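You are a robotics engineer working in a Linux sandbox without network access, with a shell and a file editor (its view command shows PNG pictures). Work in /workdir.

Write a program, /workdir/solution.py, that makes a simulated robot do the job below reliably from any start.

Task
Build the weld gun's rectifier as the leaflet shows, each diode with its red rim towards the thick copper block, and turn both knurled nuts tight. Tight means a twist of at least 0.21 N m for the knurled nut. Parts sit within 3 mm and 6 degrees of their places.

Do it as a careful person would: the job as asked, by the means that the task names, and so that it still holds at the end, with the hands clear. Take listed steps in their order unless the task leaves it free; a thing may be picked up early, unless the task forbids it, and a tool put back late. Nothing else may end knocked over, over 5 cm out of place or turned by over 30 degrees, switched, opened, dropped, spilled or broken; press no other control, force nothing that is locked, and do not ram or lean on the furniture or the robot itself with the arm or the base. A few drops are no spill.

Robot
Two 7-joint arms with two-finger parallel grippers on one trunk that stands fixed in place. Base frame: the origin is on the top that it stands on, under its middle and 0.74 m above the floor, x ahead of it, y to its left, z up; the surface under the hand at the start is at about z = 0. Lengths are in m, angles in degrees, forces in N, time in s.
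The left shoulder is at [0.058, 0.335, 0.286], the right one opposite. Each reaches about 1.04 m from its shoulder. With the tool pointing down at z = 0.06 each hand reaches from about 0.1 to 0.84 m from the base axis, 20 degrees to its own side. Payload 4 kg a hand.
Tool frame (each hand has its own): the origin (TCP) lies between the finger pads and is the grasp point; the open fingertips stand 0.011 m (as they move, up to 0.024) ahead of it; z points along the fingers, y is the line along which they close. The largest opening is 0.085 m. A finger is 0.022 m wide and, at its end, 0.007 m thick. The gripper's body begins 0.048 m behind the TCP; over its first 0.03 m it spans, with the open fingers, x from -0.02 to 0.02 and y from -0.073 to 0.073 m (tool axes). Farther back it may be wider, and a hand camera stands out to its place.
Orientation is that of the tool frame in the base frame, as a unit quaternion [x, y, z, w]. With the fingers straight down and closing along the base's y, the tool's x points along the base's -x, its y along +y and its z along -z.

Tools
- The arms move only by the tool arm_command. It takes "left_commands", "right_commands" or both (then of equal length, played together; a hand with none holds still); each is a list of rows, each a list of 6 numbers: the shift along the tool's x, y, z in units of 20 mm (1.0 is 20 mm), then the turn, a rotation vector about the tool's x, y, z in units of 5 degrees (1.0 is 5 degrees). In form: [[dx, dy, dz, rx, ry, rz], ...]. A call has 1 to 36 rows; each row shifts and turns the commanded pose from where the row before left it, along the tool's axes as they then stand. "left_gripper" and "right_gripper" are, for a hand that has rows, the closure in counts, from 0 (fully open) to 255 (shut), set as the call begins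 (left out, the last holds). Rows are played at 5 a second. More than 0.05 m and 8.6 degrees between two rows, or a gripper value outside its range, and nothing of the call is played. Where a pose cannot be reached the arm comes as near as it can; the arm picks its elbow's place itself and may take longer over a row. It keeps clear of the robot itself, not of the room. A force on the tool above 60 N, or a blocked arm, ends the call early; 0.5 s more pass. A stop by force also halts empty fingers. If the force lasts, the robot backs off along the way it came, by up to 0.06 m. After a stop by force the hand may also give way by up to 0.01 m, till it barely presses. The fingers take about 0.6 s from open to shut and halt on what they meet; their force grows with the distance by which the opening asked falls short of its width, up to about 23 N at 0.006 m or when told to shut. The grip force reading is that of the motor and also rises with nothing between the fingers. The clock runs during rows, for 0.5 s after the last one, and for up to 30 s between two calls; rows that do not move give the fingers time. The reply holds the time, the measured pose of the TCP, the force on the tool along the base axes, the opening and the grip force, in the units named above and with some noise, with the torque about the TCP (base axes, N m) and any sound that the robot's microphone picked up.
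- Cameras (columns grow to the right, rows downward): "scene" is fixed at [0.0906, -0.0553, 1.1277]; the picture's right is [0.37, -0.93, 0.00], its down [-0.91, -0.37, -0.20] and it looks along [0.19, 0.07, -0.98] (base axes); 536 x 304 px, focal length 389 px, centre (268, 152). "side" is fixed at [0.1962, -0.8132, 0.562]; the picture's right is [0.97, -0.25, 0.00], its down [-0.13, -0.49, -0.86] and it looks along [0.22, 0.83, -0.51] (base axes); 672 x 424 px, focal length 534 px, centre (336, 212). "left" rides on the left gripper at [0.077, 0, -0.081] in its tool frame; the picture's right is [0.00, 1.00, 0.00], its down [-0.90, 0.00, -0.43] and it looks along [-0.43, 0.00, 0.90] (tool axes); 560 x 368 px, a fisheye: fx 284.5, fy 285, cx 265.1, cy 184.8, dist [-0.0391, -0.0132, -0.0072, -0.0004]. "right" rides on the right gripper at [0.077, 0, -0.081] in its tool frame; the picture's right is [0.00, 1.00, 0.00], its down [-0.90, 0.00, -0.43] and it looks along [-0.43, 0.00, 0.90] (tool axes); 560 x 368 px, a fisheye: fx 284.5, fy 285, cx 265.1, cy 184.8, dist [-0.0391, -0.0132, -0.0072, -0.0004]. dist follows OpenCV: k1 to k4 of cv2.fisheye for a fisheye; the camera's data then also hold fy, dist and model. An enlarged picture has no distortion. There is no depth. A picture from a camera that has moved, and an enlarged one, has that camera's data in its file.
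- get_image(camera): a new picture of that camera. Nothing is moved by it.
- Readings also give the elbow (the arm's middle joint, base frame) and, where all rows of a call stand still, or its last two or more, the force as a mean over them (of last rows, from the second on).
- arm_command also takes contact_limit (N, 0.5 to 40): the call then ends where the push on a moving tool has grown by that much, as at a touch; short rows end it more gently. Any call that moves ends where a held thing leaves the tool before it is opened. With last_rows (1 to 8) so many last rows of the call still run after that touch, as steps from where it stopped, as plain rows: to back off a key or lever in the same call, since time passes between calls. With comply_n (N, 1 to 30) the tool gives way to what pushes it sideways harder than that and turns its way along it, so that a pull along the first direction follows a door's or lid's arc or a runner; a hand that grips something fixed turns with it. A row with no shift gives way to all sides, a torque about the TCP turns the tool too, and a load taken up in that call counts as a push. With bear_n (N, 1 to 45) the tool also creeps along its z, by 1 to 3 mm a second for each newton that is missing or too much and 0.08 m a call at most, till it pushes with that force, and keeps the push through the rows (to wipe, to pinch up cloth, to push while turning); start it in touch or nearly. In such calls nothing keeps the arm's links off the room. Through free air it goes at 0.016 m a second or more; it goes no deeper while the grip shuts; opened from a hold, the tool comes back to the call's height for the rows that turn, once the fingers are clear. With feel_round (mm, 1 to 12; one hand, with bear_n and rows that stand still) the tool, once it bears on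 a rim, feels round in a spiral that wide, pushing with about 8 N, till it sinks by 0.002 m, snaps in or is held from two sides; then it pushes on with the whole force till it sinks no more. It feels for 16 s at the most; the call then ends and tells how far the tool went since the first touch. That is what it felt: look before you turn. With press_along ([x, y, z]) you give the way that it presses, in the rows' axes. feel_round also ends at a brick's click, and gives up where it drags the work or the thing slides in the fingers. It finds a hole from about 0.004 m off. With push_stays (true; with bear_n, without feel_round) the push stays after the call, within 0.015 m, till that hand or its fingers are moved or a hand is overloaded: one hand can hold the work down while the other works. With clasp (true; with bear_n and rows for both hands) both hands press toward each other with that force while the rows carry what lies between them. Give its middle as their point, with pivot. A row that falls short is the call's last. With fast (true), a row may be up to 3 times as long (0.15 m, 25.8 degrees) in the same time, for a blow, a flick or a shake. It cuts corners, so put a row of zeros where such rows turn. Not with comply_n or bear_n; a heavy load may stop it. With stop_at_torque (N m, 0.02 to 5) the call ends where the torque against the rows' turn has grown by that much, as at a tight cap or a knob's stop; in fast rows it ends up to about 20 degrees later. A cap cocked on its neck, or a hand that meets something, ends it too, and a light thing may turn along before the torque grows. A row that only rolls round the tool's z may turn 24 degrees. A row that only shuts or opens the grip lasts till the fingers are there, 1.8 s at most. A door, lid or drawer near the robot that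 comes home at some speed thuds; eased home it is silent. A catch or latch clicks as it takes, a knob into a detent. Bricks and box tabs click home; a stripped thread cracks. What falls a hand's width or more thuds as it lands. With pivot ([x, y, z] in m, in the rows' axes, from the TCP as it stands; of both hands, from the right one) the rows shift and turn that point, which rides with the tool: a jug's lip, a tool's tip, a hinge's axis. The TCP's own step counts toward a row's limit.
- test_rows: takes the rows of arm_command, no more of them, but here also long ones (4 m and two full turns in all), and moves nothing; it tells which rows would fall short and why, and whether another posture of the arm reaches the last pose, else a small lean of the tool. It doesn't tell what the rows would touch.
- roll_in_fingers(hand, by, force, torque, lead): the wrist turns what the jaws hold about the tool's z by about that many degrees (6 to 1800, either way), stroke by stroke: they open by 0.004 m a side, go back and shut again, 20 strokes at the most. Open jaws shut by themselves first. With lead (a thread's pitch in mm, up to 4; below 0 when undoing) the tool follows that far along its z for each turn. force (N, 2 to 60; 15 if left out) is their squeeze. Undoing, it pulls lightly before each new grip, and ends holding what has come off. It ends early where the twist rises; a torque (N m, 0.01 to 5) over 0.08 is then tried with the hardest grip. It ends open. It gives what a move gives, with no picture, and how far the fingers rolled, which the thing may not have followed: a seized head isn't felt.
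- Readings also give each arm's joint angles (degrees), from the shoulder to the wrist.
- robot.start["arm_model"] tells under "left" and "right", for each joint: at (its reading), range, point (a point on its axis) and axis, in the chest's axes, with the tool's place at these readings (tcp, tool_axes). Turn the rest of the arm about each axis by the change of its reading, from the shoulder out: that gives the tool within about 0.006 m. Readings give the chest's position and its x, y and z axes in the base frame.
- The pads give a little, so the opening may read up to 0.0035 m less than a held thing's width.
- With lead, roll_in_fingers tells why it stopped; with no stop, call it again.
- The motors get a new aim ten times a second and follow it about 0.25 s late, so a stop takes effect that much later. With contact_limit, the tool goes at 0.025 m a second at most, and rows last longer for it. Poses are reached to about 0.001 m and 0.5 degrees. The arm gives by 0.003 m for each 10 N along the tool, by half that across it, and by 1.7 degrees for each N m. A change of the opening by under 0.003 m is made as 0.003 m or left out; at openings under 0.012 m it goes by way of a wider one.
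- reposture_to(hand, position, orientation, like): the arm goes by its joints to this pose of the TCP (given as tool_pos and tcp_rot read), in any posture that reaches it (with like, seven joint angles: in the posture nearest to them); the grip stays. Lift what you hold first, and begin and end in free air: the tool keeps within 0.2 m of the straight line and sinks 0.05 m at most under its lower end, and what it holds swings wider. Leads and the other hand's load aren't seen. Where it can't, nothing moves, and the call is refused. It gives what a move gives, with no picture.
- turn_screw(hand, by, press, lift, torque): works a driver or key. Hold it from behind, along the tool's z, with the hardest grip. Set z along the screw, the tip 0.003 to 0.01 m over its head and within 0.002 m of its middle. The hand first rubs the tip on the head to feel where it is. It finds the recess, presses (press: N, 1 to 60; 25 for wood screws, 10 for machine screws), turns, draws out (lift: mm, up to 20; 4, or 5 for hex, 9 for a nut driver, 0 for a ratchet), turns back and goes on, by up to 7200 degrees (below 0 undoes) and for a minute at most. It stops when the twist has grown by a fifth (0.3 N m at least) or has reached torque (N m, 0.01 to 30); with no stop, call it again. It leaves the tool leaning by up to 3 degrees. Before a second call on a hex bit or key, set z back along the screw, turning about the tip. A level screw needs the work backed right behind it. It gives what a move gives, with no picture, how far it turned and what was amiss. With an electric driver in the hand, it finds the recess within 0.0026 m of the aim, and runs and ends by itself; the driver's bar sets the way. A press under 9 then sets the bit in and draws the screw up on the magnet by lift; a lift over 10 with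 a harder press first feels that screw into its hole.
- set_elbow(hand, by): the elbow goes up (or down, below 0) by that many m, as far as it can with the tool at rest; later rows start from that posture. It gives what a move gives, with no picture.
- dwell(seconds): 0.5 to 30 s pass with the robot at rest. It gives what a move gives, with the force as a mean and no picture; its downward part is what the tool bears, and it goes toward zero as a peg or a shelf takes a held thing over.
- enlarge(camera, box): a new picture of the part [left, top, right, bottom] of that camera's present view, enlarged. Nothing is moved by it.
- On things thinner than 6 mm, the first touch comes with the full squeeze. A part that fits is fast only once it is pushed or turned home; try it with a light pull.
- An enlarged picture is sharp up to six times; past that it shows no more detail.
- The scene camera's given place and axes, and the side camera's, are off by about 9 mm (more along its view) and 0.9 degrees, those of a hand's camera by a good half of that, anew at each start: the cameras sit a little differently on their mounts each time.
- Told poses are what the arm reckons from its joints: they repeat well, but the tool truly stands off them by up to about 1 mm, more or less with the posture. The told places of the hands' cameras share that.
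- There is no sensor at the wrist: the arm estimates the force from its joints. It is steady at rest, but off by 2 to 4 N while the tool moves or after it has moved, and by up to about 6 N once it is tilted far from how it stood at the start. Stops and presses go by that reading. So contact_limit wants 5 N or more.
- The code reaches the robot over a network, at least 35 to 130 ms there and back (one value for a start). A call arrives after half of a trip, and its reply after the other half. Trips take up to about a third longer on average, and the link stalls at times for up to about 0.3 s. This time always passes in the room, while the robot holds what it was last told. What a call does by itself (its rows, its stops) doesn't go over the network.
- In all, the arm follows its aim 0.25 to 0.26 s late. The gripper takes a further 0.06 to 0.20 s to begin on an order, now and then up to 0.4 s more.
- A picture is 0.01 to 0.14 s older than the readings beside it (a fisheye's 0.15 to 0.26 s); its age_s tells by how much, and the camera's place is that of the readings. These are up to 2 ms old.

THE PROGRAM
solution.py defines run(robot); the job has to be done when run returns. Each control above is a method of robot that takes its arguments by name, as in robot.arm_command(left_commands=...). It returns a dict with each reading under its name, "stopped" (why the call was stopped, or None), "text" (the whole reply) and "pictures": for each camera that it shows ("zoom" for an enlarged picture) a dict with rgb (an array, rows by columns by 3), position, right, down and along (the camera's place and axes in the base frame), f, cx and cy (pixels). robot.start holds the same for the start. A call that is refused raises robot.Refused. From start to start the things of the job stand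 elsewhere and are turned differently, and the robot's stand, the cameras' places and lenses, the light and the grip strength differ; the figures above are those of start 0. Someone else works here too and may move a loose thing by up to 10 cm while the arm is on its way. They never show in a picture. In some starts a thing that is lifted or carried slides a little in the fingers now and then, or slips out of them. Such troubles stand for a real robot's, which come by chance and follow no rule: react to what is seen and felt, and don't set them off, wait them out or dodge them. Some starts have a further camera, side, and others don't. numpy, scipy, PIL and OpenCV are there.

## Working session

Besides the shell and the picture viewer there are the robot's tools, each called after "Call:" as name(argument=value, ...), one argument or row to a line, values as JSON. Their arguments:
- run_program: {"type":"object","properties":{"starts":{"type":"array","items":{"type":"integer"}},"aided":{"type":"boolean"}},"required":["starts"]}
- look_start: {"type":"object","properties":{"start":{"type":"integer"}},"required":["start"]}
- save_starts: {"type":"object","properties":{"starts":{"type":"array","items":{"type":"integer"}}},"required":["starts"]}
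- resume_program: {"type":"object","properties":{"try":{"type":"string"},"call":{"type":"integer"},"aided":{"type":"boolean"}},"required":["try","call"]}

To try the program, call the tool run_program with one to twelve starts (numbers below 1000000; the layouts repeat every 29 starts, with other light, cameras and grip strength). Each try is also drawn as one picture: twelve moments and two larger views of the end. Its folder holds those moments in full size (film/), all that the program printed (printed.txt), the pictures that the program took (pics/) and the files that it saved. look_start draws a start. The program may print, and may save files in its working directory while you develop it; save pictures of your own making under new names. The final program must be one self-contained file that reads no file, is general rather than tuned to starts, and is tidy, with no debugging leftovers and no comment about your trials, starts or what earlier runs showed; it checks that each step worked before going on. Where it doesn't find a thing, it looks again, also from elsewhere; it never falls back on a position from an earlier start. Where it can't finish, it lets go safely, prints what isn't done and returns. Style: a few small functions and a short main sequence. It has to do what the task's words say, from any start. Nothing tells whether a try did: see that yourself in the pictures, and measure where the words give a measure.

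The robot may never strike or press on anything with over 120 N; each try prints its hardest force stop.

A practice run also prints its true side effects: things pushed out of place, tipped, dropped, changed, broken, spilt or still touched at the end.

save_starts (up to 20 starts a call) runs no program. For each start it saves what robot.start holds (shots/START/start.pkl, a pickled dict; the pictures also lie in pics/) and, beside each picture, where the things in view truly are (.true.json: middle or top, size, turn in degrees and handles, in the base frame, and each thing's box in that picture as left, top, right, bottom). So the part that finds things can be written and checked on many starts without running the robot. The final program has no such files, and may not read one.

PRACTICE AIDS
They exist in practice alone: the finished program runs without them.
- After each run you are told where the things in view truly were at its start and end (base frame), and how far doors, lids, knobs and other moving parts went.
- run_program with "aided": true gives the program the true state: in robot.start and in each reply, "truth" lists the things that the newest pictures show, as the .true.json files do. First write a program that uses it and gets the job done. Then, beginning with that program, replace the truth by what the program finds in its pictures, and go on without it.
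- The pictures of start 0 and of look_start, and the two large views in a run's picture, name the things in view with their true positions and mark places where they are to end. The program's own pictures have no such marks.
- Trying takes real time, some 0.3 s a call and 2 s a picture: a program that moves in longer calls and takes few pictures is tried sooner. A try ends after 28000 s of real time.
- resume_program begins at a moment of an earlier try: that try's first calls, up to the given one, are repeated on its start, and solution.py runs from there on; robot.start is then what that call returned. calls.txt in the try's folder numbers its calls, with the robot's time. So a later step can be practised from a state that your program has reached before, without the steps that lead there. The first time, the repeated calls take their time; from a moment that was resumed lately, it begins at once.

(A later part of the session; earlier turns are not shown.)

```bash
cd /workdir && cat src/d_arm.py src/e_route.py
```

```text
# ---------------------------------------------------------------- the arms

SHOULDERS = {'left': np.array([0.06, 0.33, 0.286]), 'right': np.array([0.06, -0.33, 0.286])}
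UPPER_ARM, FOREARM, HAND = 0.4209, 0.3143, 0.3095
JOINT_RANGE = np.array([[-150, -60, 16, -160, 6, -158], [150, 120, 141, 160, 113, 158]])
ROW_UNITS = np.array([0.02] * 3 + [5.0] * 3)
OPEN = 85 * MM
MIDDLE = flat(0.4, 0)


def fingertips(opening):
    """How far the fingertips stand ahead of the TCP."""
    return np.interp(opening / MM, [0, 28.7, 51.6, 72.5, 85.3], [23.8, 23.6, 20.4, 15.5, 10.8]) * MM


@lru_cache(maxsize=None)
def hand_shape(opening_mm):
    half, tip = opening_mm / 2, fingertips(opening_mm * MM) / MM
    wide = max(half + 31, 62)
    prisms = [box(-20, 20, -wide, wide, -100, -48), disc(80, -200, -100), box(66, 100, -15, 15, -114, -80),
              box(36, 80, -12, 12, -128, -100), box(-54, -36, -19, 19, -120, -83), box(33, 77, -46, 46, -162, -140)]
    prisms += [box(-20, 20, half, wide, -48, -30), box(-20, 20, -wide, -half, -48, -30)]
    for thick, back, front in ((7.5, tip - 16, tip), (15, tip - 36, tip - 16), (26, -30, tip - 36)):
        prisms += [box(-11, 11, half, half + thick, back, front), box(-11, 11, -half - thick, -half, back, front)]
    return solid(prisms)


def posture(side, tool):
    """Base, shoulder, elbow and three wrist angles for a tool frame, with the elbow up."""
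    wrist = moved(tool, [0, 0, -HAND]) - SHOULDERS[side]
    elbow = np.arccos(np.clip((wrist @ wrist - UPPER_ARM ** 2 - FOREARM ** 2) / (2 * UPPER_ARM * FOREARM), -1, 1))
    shoulder = (bearing([wrist[2], np.hypot(*wrist[:2])])
                - bearing([UPPER_ARM + FOREARM * np.cos(elbow), FOREARM * np.sin(elbow)]))
    forearm = turn(z=bearing(wrist)) @ turn(y=shoulder + np.degrees(elbow))
    m = inverse(forearm) @ tool @ turn(z=180)
    return np.array([bearing(wrist), shoulder, np.degrees(elbow),
                     bearing(m[:2, 2]), bearing([m[2, 2], np.hypot(*m[:2, 2])]), bearing([-m[2, 0], m[2, 1]])])


def reaches(side, tool, joints=6):
    angles = posture(side, tool)
    return ((angles > JOINT_RANGE[0]) & (angles < JOINT_RANGE[1]))[:joints].all()


def linkage(side, angles):
    """The elbow's place, the wrist's place and the tool frame of a posture."""
    elbow = shift(*SHOULDERS[side]) @ turn(z=angles[0]) @ turn(y=angles[1]) @ shift(z=UPPER_ARM)
    wrist = elbow @ turn(y=angles[2]) @ shift(z=FOREARM)
    tool = wrist @ turn(z=angles[3]) @ turn(y=angles[4]) @ turn(z=angles[5] + 180) @ shift(z=HAND)
    return elbow[:3, 3], wrist[:3, 3], tool


def line(start, end, step=0.04):
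    """Frames along a straight move, the start left out."""
    change = six_of(inverse(start) @ end)
    count = 1 + int(max(np.linalg.norm(change[:3]) / step, np.linalg.norm(change[3:]) / min(8.0, 400 * step)))
    return [start @ twist(change * (i + 1) / count) for i in range(count)]


class Arm:
    def __init__(self, cell, side):
        self.cell, self.side = cell, side
        self.shoulder = SHOULDERS[side]
        self.lens = cell.robot.start['pictures'][side]
        self.camera = inverse(self.tool) @ Picture(self.lens).told
        self.mount, self.bench = np.eye(4), None
        self.load, self.hold = None, None

    @property
    def gripping(self):
        return self.load is not None and (self.load.kind.width - 5) * MM < self.opening < self.load.kind.gape - 4 * MM

    def read(self, name):
        return np.array(self.cell.readings[f'{self.side}_{name}'])

    @property
    def tool(self):
        frame = shift(*self.read('tool_pos'))
        frame[:3, :3] = Rotation.from_quat(self.read('tcp_rot')).as_matrix()
        return frame

    @property
    def opening(self):
        return float(self.read('gripper_width'))

    @property
    def roll(self):
        return self.read('joint angles')[6] * (1 if self.side == 'left' else -1)

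    @property
    def other(self):
        return next(arm for arm in self.cell.arms if arm is not self)

    def follow(self, frames, rest=1, **options):
        """Plays the frames as rows. Returns why the arm stopped early, if it did."""
        frames = [self.tool, *frames]
        rows = [(six_of(inverse(a) @ b) / ROW_UNITS).tolist() for a, b in zip(frames, frames[1:])] + [[0] * 6] * rest
        for i in range(0, len(rows), 36):
            stopped = self.cell.call('arm_command', **{f'{self.side}_commands': rows[i:i + 36]}, **options)
            if stopped:
                return stopped
        return None

    def shun(self, goal):
        """Notes a pose that is not to be tried again for the present step."""
        self.cell.shunned.append((self, goal))

    def shuns(self, tool):
        return any(arm is self and np.abs(six_of(inverse(goal) @ tool) / ROW_UNITS).max() < 0.6
                   for arm, goal in self.cell.shunned)

    def slide(self, goal, step=0.03, **options):
        return self.follow(line(self.tool, goal, step), **options)

    def feel(self, goal, step=MM):
        """Goes towards the goal until it touches something. Returns whether it did."""
        return bool(self.slide(goal, step, contact_limit=7))

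    def settle(self, goal, within=0.35 * MM):
        """Takes out what is left of the way. The motors ignore steps under a millimetre, so it comes from afar."""
        for _ in range(3):
            miss = six_of(inverse(self.tool) @ goal)
            if np.linalg.norm(miss[:2]) < within and abs(miss[2]) < 2 * within and np.abs(miss[3:]).max() < 0.4:
                break
            above = goal @ shift(z=-3 * MM)
            self.follow(line(self.tool, above, 0.01) + [above, goal], rest=2)

    def jaws(self, opening):
        counts = np.interp(opening / MM, [0, 28.7, 51.6, 72.5, 85.3], [255, 170, 100, 40, 0])
        self.follow([], rest=3, **{f'{self.side}_gripper': int(counts)})

    def snapshot(self):
        data = self.cell.robot.get_image(camera=self.side)['pictures'][self.side]
        picture = Picture(data, self.mount, self.bench).blank([hand_of(self)])
        if self.bench is None:
            self.bench = picture.bench = bench_tone(picture)
        return picture

    def zoom(self, points, margin):
        """An enlarged picture of these points, with a margin in metres around them."""
        lens, frame = Picture(self.lens), self.tool @ self.camera @ self.mount
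        pixels = lens.project(points, frame)
        margin = margin * lens.focal[0] / np.linalg.norm(points.mean(0) - frame[:3, 3])
        half = np.maximum(np.ptp(pixels, axis=0) / 2 + margin, 36)
        middle, size = (pixels.min(0) + pixels.max(0)) / 2, np.array(lens.open.shape[::-1])
        corners = np.r_[(middle - half).clip(0, size - 40), (middle + half).clip(40, size)]
        reply = self.cell.robot.enlarge(camera=self.side, box=[int(c) for c in corners])
        return Picture(reply['pictures']['zoom'], self.mount, self.bench)


class Cell:
    """The robot and what it knows of the bench."""

    def __init__(self, robot):
        self.robot, self.readings = robot, dict(robot.start)
        self.arms = [Arm(self, side) for side in SHOULDERS]
        self.parts, self.stands, self.shunned = [], [], []
        self.lost_at, self.in_doubt = MIDDLE, False
        self.fixed = MAST + [(COLUMN, flat(*shoulder[:2])) for shoulder in SHOULDERS.values()]

    def call(self, control, **arguments):
        try:
            reply = getattr(self.robot, control)(**arguments)
        except self.robot.Refused as refusal:
            raise Trouble(f'{control} was refused: {refusal}') from refusal
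        self.readings.update(reply)
        return reply['stopped']

    def things(self, *but):
        """The shapes of the parts that are not in a hand."""
        held = [arm.load for arm in self.arms]
        return [(part.shape, part.pose) for part in self.parts if part not in but and part not in held]

    def obstacles(self, *but):
        stands = [stand for stand in self.stands if all(apart(stand[1], part.pose) > 0.01 for part in but)]
        return self.fixed + stands + self.things(*but)

    @property
    def base(self):
        return next(part for part in self.parts if part.kind is BASE)

    @property
    def stack(self):
        return [part for step in STEPS for part in self.parts if part.step is step]

    @property
    def step(self):
        """The first step of the leaflet that is not done."""
        return next((step for step in STEPS if all(part.step is not step for part in self.parts)), None)

    def place_of(self, step):
        return self.base.pose @ step.place


# ---------------------------------------------------------------- keeping clear and getting about

COLUMN = solid([disc(100, 0, 340)])
LINKS = [solid([disc(104, -50, length / MM + 50)]) for length in (UPPER_ARM, FOREARM, HAND - 0.24)]
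MAST = [(solid([disc(100, 0, 80), box(-120, 62, -25, 25, 80, 102)]), np.eye(4)),
        (solid([disc(36, 0, 900)]), aimed([0, 0, 0.1], [-0.1, 0, 0.44]))]
LINK_RADIUS = 0.052
HEADROOM = 0.14
OVER_STUDS = (STUD_TOP + 14) * MM
CARRY_HEIGHTS = (0.03, 0.06, 0.095, OVER_STUDS)
BULGES = (0, 0.04, -0.04, 0.09, -0.09, 0.15, -0.15)
PARKED = np.array([0, 8, 50, 0, 60, 0])


def gap(shape, frame, obstacles):
    """The least distance between a shape and the obstacles, up to 5 cm."""
    least = 0.05
    for other, other_frame in obstacles:
        into_other = inverse(other_frame) @ frame
        if other.distance(moved(into_other, shape.middle)) < shape.radius + least:
            least = min(least, other.distance(moved(into_other, shape.probes)).min(),
                        shape.distance(moved(inverse(into_other), other.probes)).min())
    return least


def hand_of(arm):
    return hand_shape(round(arm.opening / MM)), arm.tool


def links_of(side, elbow, tool):
    joints = SHOULDERS[side], elbow, moved(tool, [0, 0, -HAND]), tool[:3, 3]
    return [(link, aimed(a, b)) for link, a, b in zip(LINKS, joints, joints[1:])]


def body_of(arm):
    """The whole arm as obstacles."""
    return links_of(arm.side, arm.read('elbow'), arm.tool) + [hand_of(arm)]


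@lru_cache(maxsize=None)
def parked_body(side):
    elbow, _, tool = linkage(side, PARKED)
    return links_of(side, elbow, tool)


def clearance(side, tool, opening, obstacles, load=None):
    """How much room an arm has in a pose; below zero if it collides."""
    elbow, wrist, _ = linkage(side, posture(side, tool))
    joints = SHOULDERS[side], elbow, wrist, moved(tool, [0, 0, -0.2])
    spine = np.vstack([np.linspace(a, b, 9)[1:] for a, b in zip(joints, joints[1:])])[2:]
    hand = hand_shape(round(opening / MM))
    if hand.lowest(tool) < 0.5 * MM:
        return hand.lowest(tool) - 0.5 * MM
    links = min(other.distance(moved(inverse(frame), spine)).min() for other, frame in obstacles) - LINK_RADIUS
    return min(links, gap(hand, tool, obstacles), gap(load[0], tool @ load[1], obstacles) if load else 1.0)


def sweep(arm, start, end):
    """Frames along the move that turns all joints evenly."""
    side = arm.side
    a, b = posture(side, start), posture(side, end)
    a[5] = arm.roll + wrap(a[5] - arm.roll)
    fine = [linkage(side, q)[2] for q in np.linspace(a, b, 241)]
    steps = np.array([six_of(inverse(p) @ q) for p, q in zip(fine, fine[1:])])
    rows = np.maximum(np.linalg.norm(steps[:, :3], axis=1) / 0.04, np.linalg.norm(steps[:, 3:], axis=1) / 7.5)
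    done = np.r_[0, np.cumsum(rows)]
    marks = np.interp(np.linspace(0, done[-1], 2 + int(done[-1]))[1:], done, np.linspace(0, 1, 241))
    return [linkage(side, a + (b - a) * s)[2] for s in marks]


def overhead(side, tool, height):
    """The pose lifted to a height, and moved along the arm's direction as far as its reach needs."""
    lifted = raised(tool, max(0.0, height - tool[2, 3]))
    away = unit((moved(tool, [0, 0, -HAND]) - SHOULDERS[side]) * [1, 1, 0])
    for by in sorted(np.arange(-0.3, 0.15, 0.01), key=abs):
        if reaches(side, shift(*away * by) @ lifted, joints=5):
            return shift(*away * by) @ lifted
    return None


def curve(start, end, bulge, extra_turn):
    """Frames along a move that bulges to one side and turns evenly about the vertical, both ends included."""
    yaw, way = wrap(yaw_of(end) - yaw_of(start)) + extra_turn, (end - start)[:3, 3]
    rest, side = six_of(inverse(turn(z=yaw) @ start) @ end)[3:], bulge * unit(np.cross(way, [0, 0, 1]))
    count = 2 + int(max(np.hypot(np.linalg.norm(way), np.pi * bulge) / 0.02, np.hypot(yaw, np.linalg.norm(rest)) / 6))
    return [shift(*start[:3, 3] + s * way + np.sin(np.pi * s) * side) @ turn(z=s * yaw) @ shift(*-start[:3, 3])
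            @ start @ turn(*s * rest) for s in np.linspace(0, 1, count)]


def curves(side, start, end):
    for bulge, extra_turn in product(BULGES, (0, 360, -360)):
        frames = curve(start, end, bulge, extra_turn)
        if all(reaches(side, tool) for tool in frames[3:]):
            yield frames


def low_routes(arm, goal, room):
    """Ways that keep the load just above the bench wherever there is room, those over the fewest things first."""
    shape, things = arm.load.shape, arm.cell.obstacles()

    def at(tool, height):
        return raised(tool, height - shape.lowest(tool @ arm.hold))

    def cost(frames):
        return sum(1 + 5 * (gap(shape, at(tool, 0) @ arm.hold, things) < 6 * MM) for tool in frames[::2])

    for frames in sorted(curves(arm.side, at(arm.tool, CARRY_HEIGHTS[0]), at(goal, CARRY_HEIGHTS[0])), key=cost):
        heights = [next((h for h in CARRY_HEIGHTS if room(at(tool, h)) > 8 * MM), OVER_STUDS) for tool in frames]
        poses = [arm.tool, *map(at, frames, maximum_filter1d(heights, 3)), goal]
        yield [tool for a, b in zip(poses, poses[1:]) for tool in line(a, b, 0.022)]


def routes(arm, goal, room):
    """Ways to the goal, the plainest first."""
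    here = arm.tool
    hang = moved(arm.hold, arm.load.shape.corners)[:, 2].max() if arm.load else 0.025
    if apart(here, goal) < (0.02 if arm.load else 0.1) and np.linalg.norm(six_of(inverse(here) @ goal)[3:]) < 30:
        yield line(here, goal, 0.03)
    if arm.load:
        yield from low_routes(arm, goal, room)
    ends = [(overhead(arm.side, here, height), overhead(arm.side, goal, height))
            for height in HEADROOM + hang + np.array([0, 0.07, 0.14, 0.21])]
    ends = [(a, b) for a, b in ends if a is not None and b is not None]
    for a, b in ends:
        yield line(here, a, 0.03) + sweep(arm, a, b) + [b] + line(b, goal, 0.03)
    for a, b in ends[:2]:
        yield from (line(here, a, 0.03) + frames + line(b, goal, 0.03) for frames in curves(arm.side, a, b))


def best_route(arm, goal):
    obstacles = arm.cell.obstacles() + body_of(arm.other)
    load = arm.load and (arm.load.shape, arm.hold)

    def room(tool):
        return clearance(arm.side, tool, arm.opening, obstacles, load)

    wanted = min(9 * MM if load else 25 * MM, room(arm.tool), room(goal)) - 2 * MM
    best = min(0.0, room(arm.tool) - 5 * MM), None
    for frames in routes(arm, goal, room) if room(goal) > 0 and reaches(arm.side, goal) else ():
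        least = min(map(room, frames))
        if least > max(wanted, MM):
            return frames
        best = max(best, (least, frames), key=first)
    return best[1]


def go(arm, goal):
    """Goes to the goal through free air."""
    frames = best_route(arm, goal)
    if frames is None:
        arm.shun(goal)
        raise Trouble(f'the {arm.side} hand has no free way')
    stopped = arm.follow(frames, rest=2)
    if stopped or np.linalg.norm(arm.tool[:3, 3] - goal[:3, 3]) > 0.015:
        log('TEXT', arm.cell.readings['text'][:400], arm.tool, goal)
        raise Trouble(f'the {arm.side} hand did not get there: {stopped}')
    if not arm.load and np.linalg.norm(arm.read('elbow') - linkage(arm.side, posture(arm.side, goal))[0]) > 0.08:
        arm.cell.call('set_elbow', hand=arm.side, by=0.3)


def is_parked(arm):
    return np.linalg.norm(arm.tool[:3, 3] - linkage(arm.side, PARKED)[2][:3, 3]) < 0.03


def park(arm):
    if not is_parked(arm):
        go(arm, linkage(arm.side, PARKED)[2])


def travel(arm, goal):
    park(arm.other)
    go(arm, goal)
```

```bash
cd /workdir && cat src/f_find.py src/g_fallen.py
```

```text
# ---------------------------------------------------------------- finding things

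# Where the left hand looks over the bench from (x, y, z, yaw, lean); the right one's are mirrored.
LOOKOUTS = [(0.36, 0.2, 0.46, 0, 20), (0.56, 0.2, 0.48, 0, 42), (0.42, 0.36, 0.42, -40, 5), (0.3, 0.02, 0.42, -70, 15),
            (0.4, 0.3, 0.42, 50, 15), (0.66, 0.0, 0.4, -20, 35)]
ON_BENCH = (3, 3, 0.3, 0, 0, 3)
IN_HAND = (3, 1, 1.5, 0.7, 2, 1)
ASKEW = (2, 2, 2, 1.9, 1.9, 1.9)
ANYHOW = (6, 6, 8, 2, 2, 3)


def lookout(arm, x, y, z, yaw, lean):
    side = np.sign(arm.shoulder[1])
    return tool_frame([x, side * y, z], side * yaw, lean)


def look_out(arm, place):
    travel(arm, lookout(arm, *place))
    return arm.snapshot()


def find_leaflet(cell):
    """Notes the leaflet and the partition behind it as things to keep clear of."""
    pictures = []
    for lookouts in (LOOKOUTS[:2], LOOKOUTS[2:4]):
        pictures += [look_out(arm, place) for arm in cell.arms for place in lookouts]
        pose, _ = scan(pictures, leaflet_marks(30), flat(0.6, 0), 0.45, np.arange(-120, 121, 8), 37)
        pose, score = scan(pictures, leaflet_marks(8), pose, 0.05, np.arange(-10, 11), 25)
        log('leaflet', pose, score)
        if score > 0.06:
            wall = flat(*moved(pose, [0.1, 0, 0])[:2], 90 * round(yaw_of(pose) / 90))
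            cell.fixed += [(LEAFLET, pose @ LEAFLET_UPRIGHT), (WALL, wall)]
            return
    raise Trouble('the leaflet was not found')


def candidates(picture, kind, z):
    """Rough poses at which a coarse picture may show a part of that kind, the likeliest first."""
    colour, points, _ = kind.marks[0]
    x, y = np.mgrid[-0.12:1.2:4 * MM, -0.75:0.75:4 * MM]
    grid = np.stack([x, y, np.full_like(x, z + points[:, 2].mean())], -1)
    size = max(np.linalg.norm(points[:, :2], axis=1).mean() * 0.6, 5 * MM)
    amount = cv2.GaussianBlur(picture.likeness(colour, grid)[0].astype(np.float32), (0, 0), size / (4 * MM))
    peaks = grid[(amount > 0.15) & (amount == cv2.dilate(amount, np.ones((7, 7))))]
    around = [('bench', ring(2 * kind.shape.radius / MM + 30, 0), True)]
    turns = np.arange(0, max(kind.period, 1), 9)
    found = [scan([picture], kind.marks[:3], flat(*peak[:2], z=z), 10 * MM + size / 2, turns)
             for peak in peaks if resemblance([picture], around, shift(*peak)) > 0.3]
    return [pose for pose, score in sorted(found, key=lambda f: -f[1]) if score > 0.2][:kind.count + 3]


def marks_in_view(picture, part, riders, screens):
    """The part's marks that nothing covers. It also goes by the marks of what is stacked on it."""
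    marks = list(part.kind.marks)
    for other in riders:
        colour, points, has = other.kind.marks[0]
        marks.append((colour, moved(inverse(part.pose) @ other.pose, points), has))
    covered = [hidden(picture, moved(part.pose, points), screens) for _, points, _ in marks]
    return [(colour, points[~gone], has) for (colour, points, has), gone in zip(marks, covered) if (~gone).sum() > 3]


def nudged(pose, slack):
    """Poses around this one, along the axes in which it is unsure."""
    steps = np.diag([2.5 * MM] * 3 + [4.0] * 3)[np.array(slack) >= 2]
    return [pose @ twist(sign * step) for step in steps for sign in (1, -1)] or [pose]


def close_up(arm, points, margin, parts):
    """An enlarged picture in which these parts are sought. The other parts and the hands may hide them."""
    loads = [(arm.load.shape, arm.tool @ arm.hold)] if arm.load not in (None, *parts) else []
    hands = [hand_of(arm), hand_of(arm.other), *loads]
    picture = arm.zoom(points, margin).blank([] if arm.load in parts else hands)
    picture.screens = arm.cell.things(*parts) + hands
    return picture


def examine(arm, part, span, slack, pitches=()):
    """Takes an enlarged picture and fits the part within span of its pose. Returns the pose, a score, the picture."""
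    cell, held = arm.cell, part is arm.load
    whole = [part, *cell.stack] if part.kind is BASE else [part]
    shape = joined(*[(piece.shape, inverse(part.pose) @ piece.pose) for piece in whole])
    picture = close_up(arm, moved(part.pose, shape.corners), span + 8 * MM, whole)
    marks = marks_in_view(picture, part, whole[1:], cell.things(part) + cell.fixed[:4] + [hand_of(arm)] * held)
    credit = 1.0 if held or whole[1:] else 0.0 if part not in cell.parts else 1.0 if part.askew else 0.6
    slack = np.multiply(slack, [1, 1, 1, 1, 1, part.kind.period > 0])

    def fit_from(start):
        fit, edges = refine([picture], shape, start, slack)
        return edges * max(credit, resemblance([picture], marks, fit)[0]) ** 0.5, fit

    pose, grip = part.pose, shift(*np.multiply(part.kind.grip, MM))
    for reach in (span, 3 * MM) if span > 5 * MM else (span,):
        turns = np.linspace(-1, 1, 9) * min(1000 * reach, 24) if part.kind.period else [0]
        pose, _ = scan([picture], marks, pose, reach, turns, int(np.clip(reach / (1.5 * MM), 11, 51)))
    starts = [part.pose, pose] + [part.pose @ grip @ turn(y=pitch) @ inverse(grip) for pitch in pitches]
    score, pose = max(map(fit_from, starts), key=first)
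    while score < 0.8 and (best := max(map(fit_from, nudged(pose, slack)), key=first))[0] > score + 0.06:
        score, pose = best
    score *= held or not part.fallen or face_fits([picture], part.kind, pose)
    log('  see', arm.side[0], part.kind.name, pose, 'd', six_of(inverse(part.pose) @ pose), 'score %.2f' % score, picture=picture, shape=shape, fit=pose)
    return pose, score, picture


def overlaps(part, others):
    return any(gap(part.shape, part.pose, [(other.shape, other.pose)]) < -2 * MM for other in others)


def missing(cell, kinds):
    return [kind for kind in kinds if sum(part.counts_as(kind) for part in cell.parts) < kind.count]


def spot_parts(arm, picture, kinds, slack=ON_BENCH):
    """Checks each likely place in the picture with an enlarged one, and notes the parts that are there."""
    cell = arm.cell
    picture.blank(cell.fixed[:-1])
    for kind in missing(cell, kinds):
        height, stand = STANDS.get(kind, (0, None))
        for pose in candidates(picture, kind, height * MM):
            part = Part(kind, pose)
            if kind in missing(cell, kinds) and not overlaps(part, cell.parts):
                pose, score, _ = examine(arm, part, 8 * MM, slack)
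                part.pose = levelled(pose, height * MM)
                if score > 0.45 and not overlaps(part, cell.parts):
                    cell.parts.append(part)
                    cell.stands += [(stand, raised(part.pose, -height * MM))] if stand else []


def survey(cell, kinds=KINDS):
    """Looks over the bench from one place after another until all parts of these kinds are known."""
    for lookouts in (LOOKOUTS[:2], LOOKOUTS[2:]):
        for arm in sorted(cell.arms, key=lambda a: a.tool[2, 3]):
            for place in lookouts:
                if missing(cell, kinds):
                    with suppress(Trouble):
                        spot_parts(arm, look_out(arm, place), kinds)


def move_part(cell, part, pose):
    """Notes the part's new pose; the stack goes with the tie plate."""
    for rider in cell.stack if part.kind is BASE else ():
        rider.pose = pose @ inverse(part.pose) @ rider.pose
    part.pose = pose


def locate(arm, part, span, slack=ON_BENCH):
    """Measures where a known part is now. Returns whether it was seen."""
    pose, score, picture = examine(arm, part, span, ASKEW if part.askew else slack)
    if score < 0.4:
        return False
    if part.askew:
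        part.pose = part.shape.grounded(pose)
    else:
        move_part(arm.cell, part, levelled(pose, part.pose[2, 3]))
    if part.kind is BASE and arm.cell.stack:
        picture.screens += [(rider.shape, rider.pose) for rider in arm.cell.stack]
        pose, _ = refine([picture], part.shape, pose, (0.6, 0.6, 0, 0, 0, 0.4), searches=(1.0, 0.6, 0.4))
        part.pose = levelled(pose, 0)
    return True


def locate_studs(arm):
    """Measures the tie plate by the tips of its studs, where they stand out of the load's holes."""
    cell, base = arm.cell, arm.cell.base
    picture = close_up(arm, moved(base.pose, STUD_TIPS.corners), 12 * MM, [base])
    fits = [refine([picture], STUD_TIPS, base.pose @ shift(*offset), (1, 1, 0.7, 0, 0, 0.6), (1, 0.6, 0.4, 0.4))
            for offset in dots(range(-2, 3), range(-1, 2), [0])]
    pose, score = max(fits, key=lambda fit: fit[1])
    log('  see', arm.side[0], 'tie plate', pose, 'tips d', six_of(inverse(base.pose) @ pose), 'score %.2f' % score, picture=picture, shape=STUD_TIPS, fit=pose)
    if score > 0.45:
        move_part(cell, base, levelled(pose, 0))


# ---------------------------------------------------------------- where the cameras really sit

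def calibration_views(arm, part):
    """Poses that roll round one line of sight to the part, far and near, and two beside it; if there is room."""
    middle, obstacles = part.pose[:3, 3], arm.cell.obstacles()
    for lean in (0, 15, -15, 30, -30):
        sight = tool_frame(middle, bearing(middle - arm.shoulder), lean) @ shift(z=-0.001 * abs(lean))
        views = [sight @ shift(y=side, z=-back) @ turn(z=roll) for side, back, roll in (
            (0, .26, 0), (0, .26, 120), (0, .135, 120), (0, .135, 0), (0, .135, -120), (0, .26, -120),
            (.06, .2, 0), (-.06, .2, 0))]
        if all(reaches(arm.side, v) and clearance(arm.side, v, OPEN, obstacles) > 0.025 for v in views):
            return views
    return []


def fit_mount(arm, part, sightings):
    """Sets the mount error and the part's pose with which the sightings agree best. Returns what is left, in mm."""
    points = part.shape.probes[::len(part.shape.probes) // 24]

    def misses(x):
        mount, errors = twist(x[:6] * [MM, MM, MM, 1, 1, 1]), []
        for picture, seen in sightings:
            pose = part.pose @ flat(x[6] * MM, x[7] * MM, x[8])
            pose = pose if part.kind.period else pose @ turn(z=yaw_of(seen) - yaw_of(pose))
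            pixels = picture.project(moved(pose, points), picture.told @ mount) - picture.project(moved(seen, points))
            errors.append(pixels.ravel() / picture.scale(seen) / MM)
        return np.concatenate(errors + [x[:6] / [4, 4, 7, 0.6, 0.6, 0.6]])

    fit = least_squares(misses, np.zeros(9))
    arm.mount = twist(fit.x[:6] * [MM, MM, MM, 1, 1, 1])
    part.pose = part.pose @ flat(fit.x[6] * MM, fit.x[7] * MM, fit.x[8])
    log('  mount', fit.x[:6], np.std(fit.fun[:-6]))
    return np.std(fit.fun[:-6])


def calibrate_on(arm, part):
    views, sightings, arm.mount = calibration_views(arm, part), [], np.eye(4)
    for view in views:
        travel(arm, view)
        pose, score, picture = examine(arm, part, 24 * MM if len(sightings) < 3 else 8 * MM, ANYHOW)
        if score < 0.45:
            return False
        sightings.append((picture, pose))
        spread = fit_mount(arm, part, sightings)
    return bool(views) and spread < 0.8


def calibrate(arm):
    """Looks at one part from all sides to learn how the hand's camera sits on its mount."""
    cell = arm.cell
    for place in LOOKOUTS:
        with suppress(Trouble):
            if not cell.parts:
                spot_parts(arm, look_out(arm, place), KINDS[:-2], ANYHOW)
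            parts = [part for part in cell.parts if part.kind is not BASE]
            parts.sort(key=lambda part: (not part.kind.period, apart(part.pose, shift(*arm.shoulder + [0.35, 0, 0]))))
            if any(calibrate_on(arm, part) for part in parts):
                return
        cell.parts, cell.stands, arm.mount = [], [], np.eye(4)
    raise Trouble(f'the {arm.side} camera could not be calibrated')


# ---------------------------------------------------------------- finding a part that may lie in any way

CHANCE = np.random.default_rng(0)


def views_of(arm, point):
    """Up to three poses from which the camera sees a point from different sides."""
    obstacles, options = arm.cell.obstacles() + parked_body(arm.other.side), []
    for lean, back, roll in product((0, 20, -20, 40), (0.17, 0.26), range(-150, 151, 30)):
        view = tool_frame(point, bearing(point - arm.shoulder), lean) @ turn(z=roll) @ shift(0.3 * back, 0, -back)
        if reaches(arm.side, view) and view[2, 3] > 0.16:
            sight = unit((view @ arm.camera)[:3, 3] - point)
            options.append((abs(lean) / 100 + back + abs(roll) / 1000 - sight[2], sight, view))
    chosen = []
    while options and len(chosen) < 3:
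        options.sort(key=lambda o: min([np.linalg.norm(o[1] - c[1]) for c in chosen] + [1]) - o[0])
        option = options.pop()
        if clearance(arm.side, option[2], OPEN, obstacles) > 0.02:
            chosen.append(option)
    return sorted((view for _, _, view in chosen), key=lambda view: posture(arm.side, view)[5])


def colour_map(cell, picture, kind):
    """How well each pixel fits the part's colours; half as well where a known part of that colour explains it."""
    colours = {colour for colour, _, has in kind.marks if has}
    alike = np.max([alikeness(tones(picture.smooth) - picture.bench, colour) for colour in colours], axis=0)
    known = [(part.shape, part.pose) for part in cell.parts if any(mark[0] in colours for mark in part.kind.marks[:3])]
    return (alike * picture.open * (1 - 0.5 * picture.covered_by(known + cell.fixed[4:5]))).astype(np.float32)


def overlap(picture, image, points):
    """For each set of points, how well the area that they span and the patch of colour cover each other."""
    pixels = picture.project(points)
    off = pixels - pixels.mean(1, keepdims=True)
    area = np.sqrt(np.linalg.det(off.transpose(0, 2, 1) @ off).clip(0))
    distance = np.linalg.norm(points.mean(1) - picture.frame[:3, 3], axis=1)
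    return sample(image, pixels).mean(1) ** 1.5 * np.sqrt(area) * distance / picture.focal[0]


def climb(pictures, maps, points, poses, sizes):
    """Moves each pose about at random, keeping the steps that lay its points better on the colours."""
    scores = np.full(len(poses), -np.inf)
    for size in sizes:
        steps = CHANCE.normal(size=(len(poses), 6)) * size * (CHANCE.random((len(poses), 6)) < 0.5)
        tried = poses.copy()
        tried[:, :3, 3] += steps[:, :3]
        tried[:, :3, :3] = Rotation.from_rotvec(steps[:, 3:] / points.std(0).max()).as_matrix() @ poses[:, :3, :3]
        world = points @ tried[:, :3, :3].transpose(0, 2, 1) + tried[:, None, :3, 3]
        rated = np.mean([overlap(picture, image, world) for picture, image in zip(pictures, maps)], 0)
        rated *= 1 + 30 * world[..., 2].min(1).clip(max=0)
        poses, scores = np.where((rated > scores)[:, None, None], tried, poses), np.maximum(rated, scores)
    return poses[np.argsort(-scores)]


def skin(shape):
    """Seventy points just inside the shape's outer edges."""
    inner = (shape.points - 1.5 * MM * unit(shape.face_a + shape.face_b))[shape.face_a[:, 2] != -shape.face_b[:, 2]]
    return CHANCE.permutation(inner)[:70]


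def colour_fits(pictures, maps, kind, point):
    """Poses near the point in which the part would cover its own colours in all pictures, each also turned about."""
    shape, distinct = kind.shape, []
    inner = skin(shape) - shape.middle
    poses = np.array([flat(*CHANCE.normal(point[:2], 0.025), CHANCE.uniform(0, 360), CHANCE.choice([8 * MM, z]))
                      @ turn(*CHANCE.normal(size=3) * CHANCE.choice([3, 60])) for z in np.linspace(0, 0.11, 600)])
    poses = climb(pictures, maps, inner, poses, np.geomspace(12 * MM, 2 * MM, 120))
    for pose in climb(pictures, maps, inner, poses[:100], np.geomspace(4 * MM, 0.4 * MM, 200)):
        if all(shape.distance(moved(inverse(other) @ pose, inner) + shape.middle).max() > 4 * MM for other in distinct):
            distinct.append(pose)
    return [pose @ shift(*-shape.middle) @ face @ turn(z=yaw)
            for pose in distinct[:5] for face in (np.eye(4), kind.over) for yaw in kind.yaws]


def colour_share(picture, image, points):
    """How well the colours fit at those of the points that the picture should show."""
    pixels = picture.project(points)
    seen = picture.holds(pixels) & ~hidden(picture, points, picture.screens)
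    return (sample(image, pixels[None])[0] * seen).sum() / max(seen.sum(), len(points) / 4)


def fit_anyhow(cell, pictures, kind, point):
    """The score and the pose of the best fit of a part near the point."""
    def fit_from(start):
        pose, edges = refine(pictures, shape, start, (4, 4, 4, 6, 6, 6 * (kind.period > 0)), (4, 2.5, 1.5, 1, 0.6, 0.4))
        taken = any(part.shape.distance(moved(inverse(part.pose) @ pose, np.multiply(kind.grip, MM))) < -1.5 * MM
                    for part in cell.parts if part.kind is not BASE)
        possible = not taken and shape.lowest(pose) > -4 * MM and face_fits(pictures, kind, pose)
        share = np.median([colour_share(*shown, moved(pose, skin(shape))) for shown in zip(pictures, maps)])
        return edges * min(share / 0.65, 1) * possible, pose

    shape, maps = kind.shape, [colour_map(cell, picture, kind) for picture in pictures]
    return max(map(fit_from, [cell.place_of(cell.step), *colour_fits(pictures, maps, kind, point)]), key=first)


def inspect(arm, kind, point):
    """Looks at a point from several sides, and notes the part if it is there."""
    cell, pictures, point = arm.cell, [], np.array(point)
    size = kind.shape.radius + 0.035
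    for view in views_of(arm, point):
        with suppress(Trouble):
            travel(arm, view)
            pictures.append(close_up(arm, point + dots((-1, 1), (-1, 1), [0]) * size / MM, 0.01, []))
    score, pose = fit_anyhow(cell, pictures, kind, point) if len(pictures) > 1 else (0, None)
    log(' INSPECT', kind.name, point * 1000, score, pose, inspected=(pictures, kind, point, pose))
    if score > 0.45:
        cell.parts.append(Part(kind, pose, fallen=True))
        cell.parts[-1].lay(pose)
    return score > 0.45


def patches(cell, picture, kind):
    """Points on the bench at which a picture shows the part's colours and no known part, the likeliest first."""
    x, y = np.mgrid[-0.06:0.95:4 * MM, -0.7:0.7:4 * MM]
    grid = np.stack([x, y, np.full_like(x, 0.01)], -1)
    pixels = picture.project(grid)
    amount = sample((colour_map(cell, picture, kind) > 0.55).astype(np.float32), pixels) * picture.holds(pixels)
    blur = np.sqrt(np.ptp(kind.shape.corners, axis=0)[1:].prod()) / (8 * MM)
    amount = cv2.GaussianBlur(amount, (0, 0), blur) - cv2.GaussianBlur(amount, (0, 0), 3 * blur + 4)
    peaks = (amount > 0.08) & (amount == cv2.dilate(amount, np.ones((15, 15))))
    worth = amount[peaks] - 2 * np.linalg.norm(grid[peaks][:, :2] - cell.lost_at[:2, 3], axis=1)
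    return grid[peaks][np.argsort(-worth)]


def by_nearness(cell, pose):
    """The arms, the one at work first unless the place is far from it."""
    return sorted(cell.arms, key=lambda arm: apart(pose, shift(*arm.shoulder)) + 0.3 * is_parked(arm))


def search(cell, kind):
    """Looks for a part around the place where something was lost, and then all over the bench."""
    arms, tried = by_nearness(cell, cell.lost_at), []
    if apart(cell.lost_at, cell.base.pose) < 0.06 and inspect(arms[0], kind, [*cell.lost_at[:2, 3], 0.05]):
        return
    near = views_of(arms[0], raised(levelled(cell.lost_at, 0), 0.12)[:3, 3])[1:2]
    for arm, view in [(arms[0], view) for view in near] + [(a, lookout(a, *out)) for out in LOOKOUTS for a in arms]:
        with suppress(Trouble):
            travel(arm, view)
            for point in patches(cell, arm.snapshot().blank(cell.fixed[:4]), kind)[:3]:
                if all(np.linalg.norm(point - other) > 0.03 for other in tried):
                    tried.append(point)
                    if inspect(by_nearness(cell, shift(*point))[0], kind, point):
                        return
```

```bash
cd /workdir && cat src/h_plan.py
```

```text
# ---------------------------------------------------------------- choosing a hand and a grasp

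PAD = dots(range(-11, 12), [0], range(-30, 1))
LEAST_ROOM, AMPLE_ROOM = 1.5 * MM, 12 * MM
LEANS = (0, 10, 20, 30, 47, 55, 66)
Pick = namedtuple('Pick', 'merit arm part pose grasp')


@contextmanager
def imagine(thing, **changes):
    """Lets plans be made as if the thing were changed in this way."""
    real = {name: getattr(thing, name) for name in changes}
    vars(thing).update(changes)
    try:
        yield
    finally:
        vars(thing).update(real)


def grasps(part, lean):
    """Tool frames in the part's own frame that put the middle of the pads on it, whichever side of it is up."""
    kind, grip = part.kind, np.multiply(part.kind.grip, MM)
    depth = min(grip[2] - kind.tips * MM, moved(part.pose, grip)[2] - 1.2 * MM)
    tilted = tool_frame([0, 0, 0], 0, lean)
    pad = moved(tilted @ shift(z=fingertips(kind.width * MM)), PAD)
    up = -depth - pad[:, 2].min()
    along = pad[pad[:, 2] + up < max(depth, 0) + 2 * MM, 0].mean()
    return [shift(*grip) @ turn(y=pitch) @ turn(z=yaw) @ shift(-along, 0, up) @ tilted
            for pitch in ((0, 90, -90, 180) if tilt_of(part.pose) > 45 else (0,)) for yaw in kind.yaws]


def alike(kind, pose):
    """The poses in which a part looks the same."""
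    faces = [pose, pose @ kind.over] if TURNED_OVER.get(kind) is kind and tilt_of(pose) > 75 else [pose]
    return [face @ turn(z=angle) for face in faces for angle in range(0, 360, kind.period or 15)]


def lift_of(cell, part):
    """How far the part has to rise to be free."""
    at_studs = part.kind is not BASE and gap(part.shape, part.pose, [(BASE.shape, cell.base.pose)]) < 4 * MM
    return OVER_STUDS - part.shape.lowest(part.pose) if at_studs else part.kind.lift


def merit(arm, part, tools):
    """The room that the opened hand has in these poses, less a little for a far-turned wrist; -1 out of reach."""
    if part.kind is NUT and tools[0][2, 3] > NUT_SEAT:
        tools = tools + [tools[0] @ turn(z=stroke) for stroke in (-60, -30, 30, 60)]
    if not all(reaches(arm.side, tool) and not arm.shuns(tool) for tool in tools):
        return -1.0
    room, obstacles = AMPLE_ROOM, arm.cell.obstacles(part) + parked_body(arm.other.side)
    for tool in [*tools, overhead(arm.side, tools[0], HEADROOM + 0.03)]:
        room = -1.0 if tool is None or room < 0 else min(room, clearance(arm.side, tool, part.kind.gape, obstacles))
    return room * (1 - abs(posture(arm.side, tools[0])[5]) / 600 - abs(tools[0][2, 1]) / 2)


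def best_pick(arm, part, grasp):
    """Of the poses in which the part looks the same, the one for which this grasp works best."""
    def rate(tool):
        return merit(arm, part, [tool, raised(tool, lift), tool @ shift(z=-0.08)])
    lift = lift_of(arm.cell, part)
    return max((Pick(rate(pose @ grasp), arm, part, pose, grasp) for pose in alike(part.kind, part.pose)), key=first)


def best_place(arm, part, grasp, place):
    """The same for putting it down: the merit and the pose."""
    def rate(tool):
        return merit(arm, part, [raised(tool, 4 * MM), raised(tool, lift), tool @ shift(z=-0.08)])
    lift = OVER_STUDS - place[2, 3] if place[2, 3] else 0.03
    return max(((rate(pose @ grasp), pose) for pose in alike(part.kind, place)), key=first)


def choose_pick(cell, parts, usable, then):
    """The least leaning way to take one of the parts with a usable grasp, for which then(pick) tells a merit too."""
    for lean in LEANS:
        picks = [best_pick(arm, part, grasp) for part in parts for arm in cell.arms
                 for side in {lean, -lean} for grasp in grasps(part, side) if usable(part, grasp)]
        rated = [(pick.merit + after - 2 * MM * is_parked(pick.arm), pick) for pick in picks
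                 if pick.merit > LEAST_ROOM and (after := then(pick)) > LEAST_ROOM]
        if rated:
            return max(rated, key=first)[1]
    return None


def base_is_served(cell):
    """Whether for each step one hand has room at the tie plate, pointing straight down."""
    def serves(arm, part):
        return any(best_place(arm, part, grasp, part.pose)[0] > LEAST_ROOM for grasp in grasps(part, 0))

    with imagine(cell, parts=[cell.base]):
        return all(any(serves(arm, Part(step.kind, cell.place_of(step))) for arm in cell.arms) for step in STEPS)


def direct_pick(cell, parts):
    """A pick that takes one of the parts straight to its place."""
    kind, place = cell.step.kind, cell.place_of(cell.step)
    return choose_pick(cell, parts, lambda part, grasp: part.kind is kind and abs(lean_of(grasp)) < kind.lean,
                       lambda pick: best_place(pick.arm, pick.part, pick.grasp, place)[0])


def free_spots(cell, part):
    """Places on the bench with room for the part, from the middle between the arms outwards."""
    spots = [shift(*p) for p in dots(range(200, 621, 40), range(-280, 281, 40), [0])]
    obstacles = cell.obstacles(part)
    for spot in sorted(spots, key=lambda spot: 3 * apart(spot, MIDDLE) + 2 * apart(spot, part.pose)):
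        for yaw in range(0, max(part.kind.period, 1), 45):
            if gap(part.shape, spot @ turn(z=yaw), obstacles) > 0.025:
                yield spot @ turn(z=yaw)


def attitude(part, grasp, wanted, pitch):
    """The part's frame when it stands tipped by that much from lying as the wanted kind, if the hand can lean so."""
    for side in (1, -1):
        edge = shift(side * part.shape.corners[:, 0].max() * (pitch < 90))
        frame = edge @ turn(y=side * pitch) @ inverse(edge) @ (np.eye(4) if part.kind is wanted else wanted.over)
        if -51 < lean_of(frame @ grasp) < 70:
            return raised(frame, -part.shape.lowest(frame))
    return None


def resting_place(arm, part, grasp, pitch):
    """On a free spot from which it can go on: the part's frame as it is set down, and the part as it comes to rest."""
    cell, wanted = arm.cell, arm.cell.step.kind
    frame = attitude(part, grasp, wanted, pitch)
    for spot in islice(free_spots(cell, part), 0 if frame is None else 90):
        room, spot = best_place(arm, part, frame @ grasp, spot)
        rest = Part(wanted, spot) if pitch < 90 else Part(part.kind, spot @ frame)
        if room > AMPLE_ROOM / 2 and gap(rest.shape, rest.pose, cell.obstacles(part)) > (0.02 if pitch < 90 else 0.04):
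            with imagine(part, kind=rest.kind, pose=rest.pose):
                if pitch == 180 or direct_pick(cell, [part]):
                    return spot @ frame, rest
    return None


def relay_pick(cell, parts):
    """A pick that brings one of the parts nearer, or the right way up, by way of a spot on the bench."""
    wanted = cell.step.kind
    for pitch in wanted.pitches:
        if pick := choose_pick(cell, parts, lambda part, grasp: attitude(part, grasp, wanted, pitch) is not None,
                               lambda p: AMPLE_ROOM * bool(resting_place(p.arm, p.part, p.grasp, pitch))):
            return pick
    return None


def rough_picks(cell, part):
    """Ways to take a long part that are good enough to slide it: off its middle, and askew."""
    kinds, width = [part.kind], part.kind.width - 2 * part.kind.grip[1]
    if part.kind.period and part.kind is not BASE:
        kinds = [replace(part.kind, width=width, grip=(x, 0, part.kind.grip[2]), yaws=(skew, 180 + skew),
                         spare=14 + 0.7 * abs(skew))
                 for skew in (0, 15, -15, 30, -30) for x in (0, 30, -30, 47, -47)]
    for kind in kinds:
        handle = Part(kind, part.pose) if kind is not part.kind else part
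        picks = [best_pick(arm, handle, grasp) for lean in (0, 15, 30, 45, 55, -15, -30) for arm in cell.arms
                 for grasp in grasps(handle, lean)]
        yield from (pick for pick in picks if pick.merit > 2 * LEAST_ROOM)


def plan_slide(cell, part, suits):
    """A rough pick and the hand's way along the bench that brings the part to where suits() holds."""
    picks, obstacles = list(islice(rough_picks(cell, part), 12)), cell.obstacles(part)
    least = min(gap(part.shape, part.pose, obstacles), 8 * MM) - MM
    moves = product(np.arange(0.04, 0.22, 0.03), range(0, 360, 30), (0, 25, -25, 50, -50))
    for distance, direction, yaw in sorted(moves, key=lambda move: move[0] + abs(move[2]) * MM):
        goal = shift(*moved(turn(z=direction), [distance, 0, 0])) @ part.pose @ turn(z=yaw)
        way = line(part.pose, goal, 0.01)
        if (apart(goal, MIDDLE) > max(0.25, apart(part.pose, MIDDLE)) or gap(part.shape, goal, obstacles) < 0.015
                or any(gap(part.shape, pose, obstacles) < least for pose in way)):
            continue
        for pick in picks:
            tools = [raised(pose @ inverse(part.pose) @ pick.pose @ pick.grasp, 3 * MM) for pose in way]
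            if all(reaches(pick.arm.side, tool) for tool in tools) and all(
                    clearance(pick.arm.side, tool, pick.part.kind.gape, obstacles) > LEAST_ROOM for tool in tools):
                with imagine(part, pose=goal):
                    if suits():
                        return pick, tools
                break
    raise Trouble(f'the {part.kind.name} cannot be brought within reach')
```

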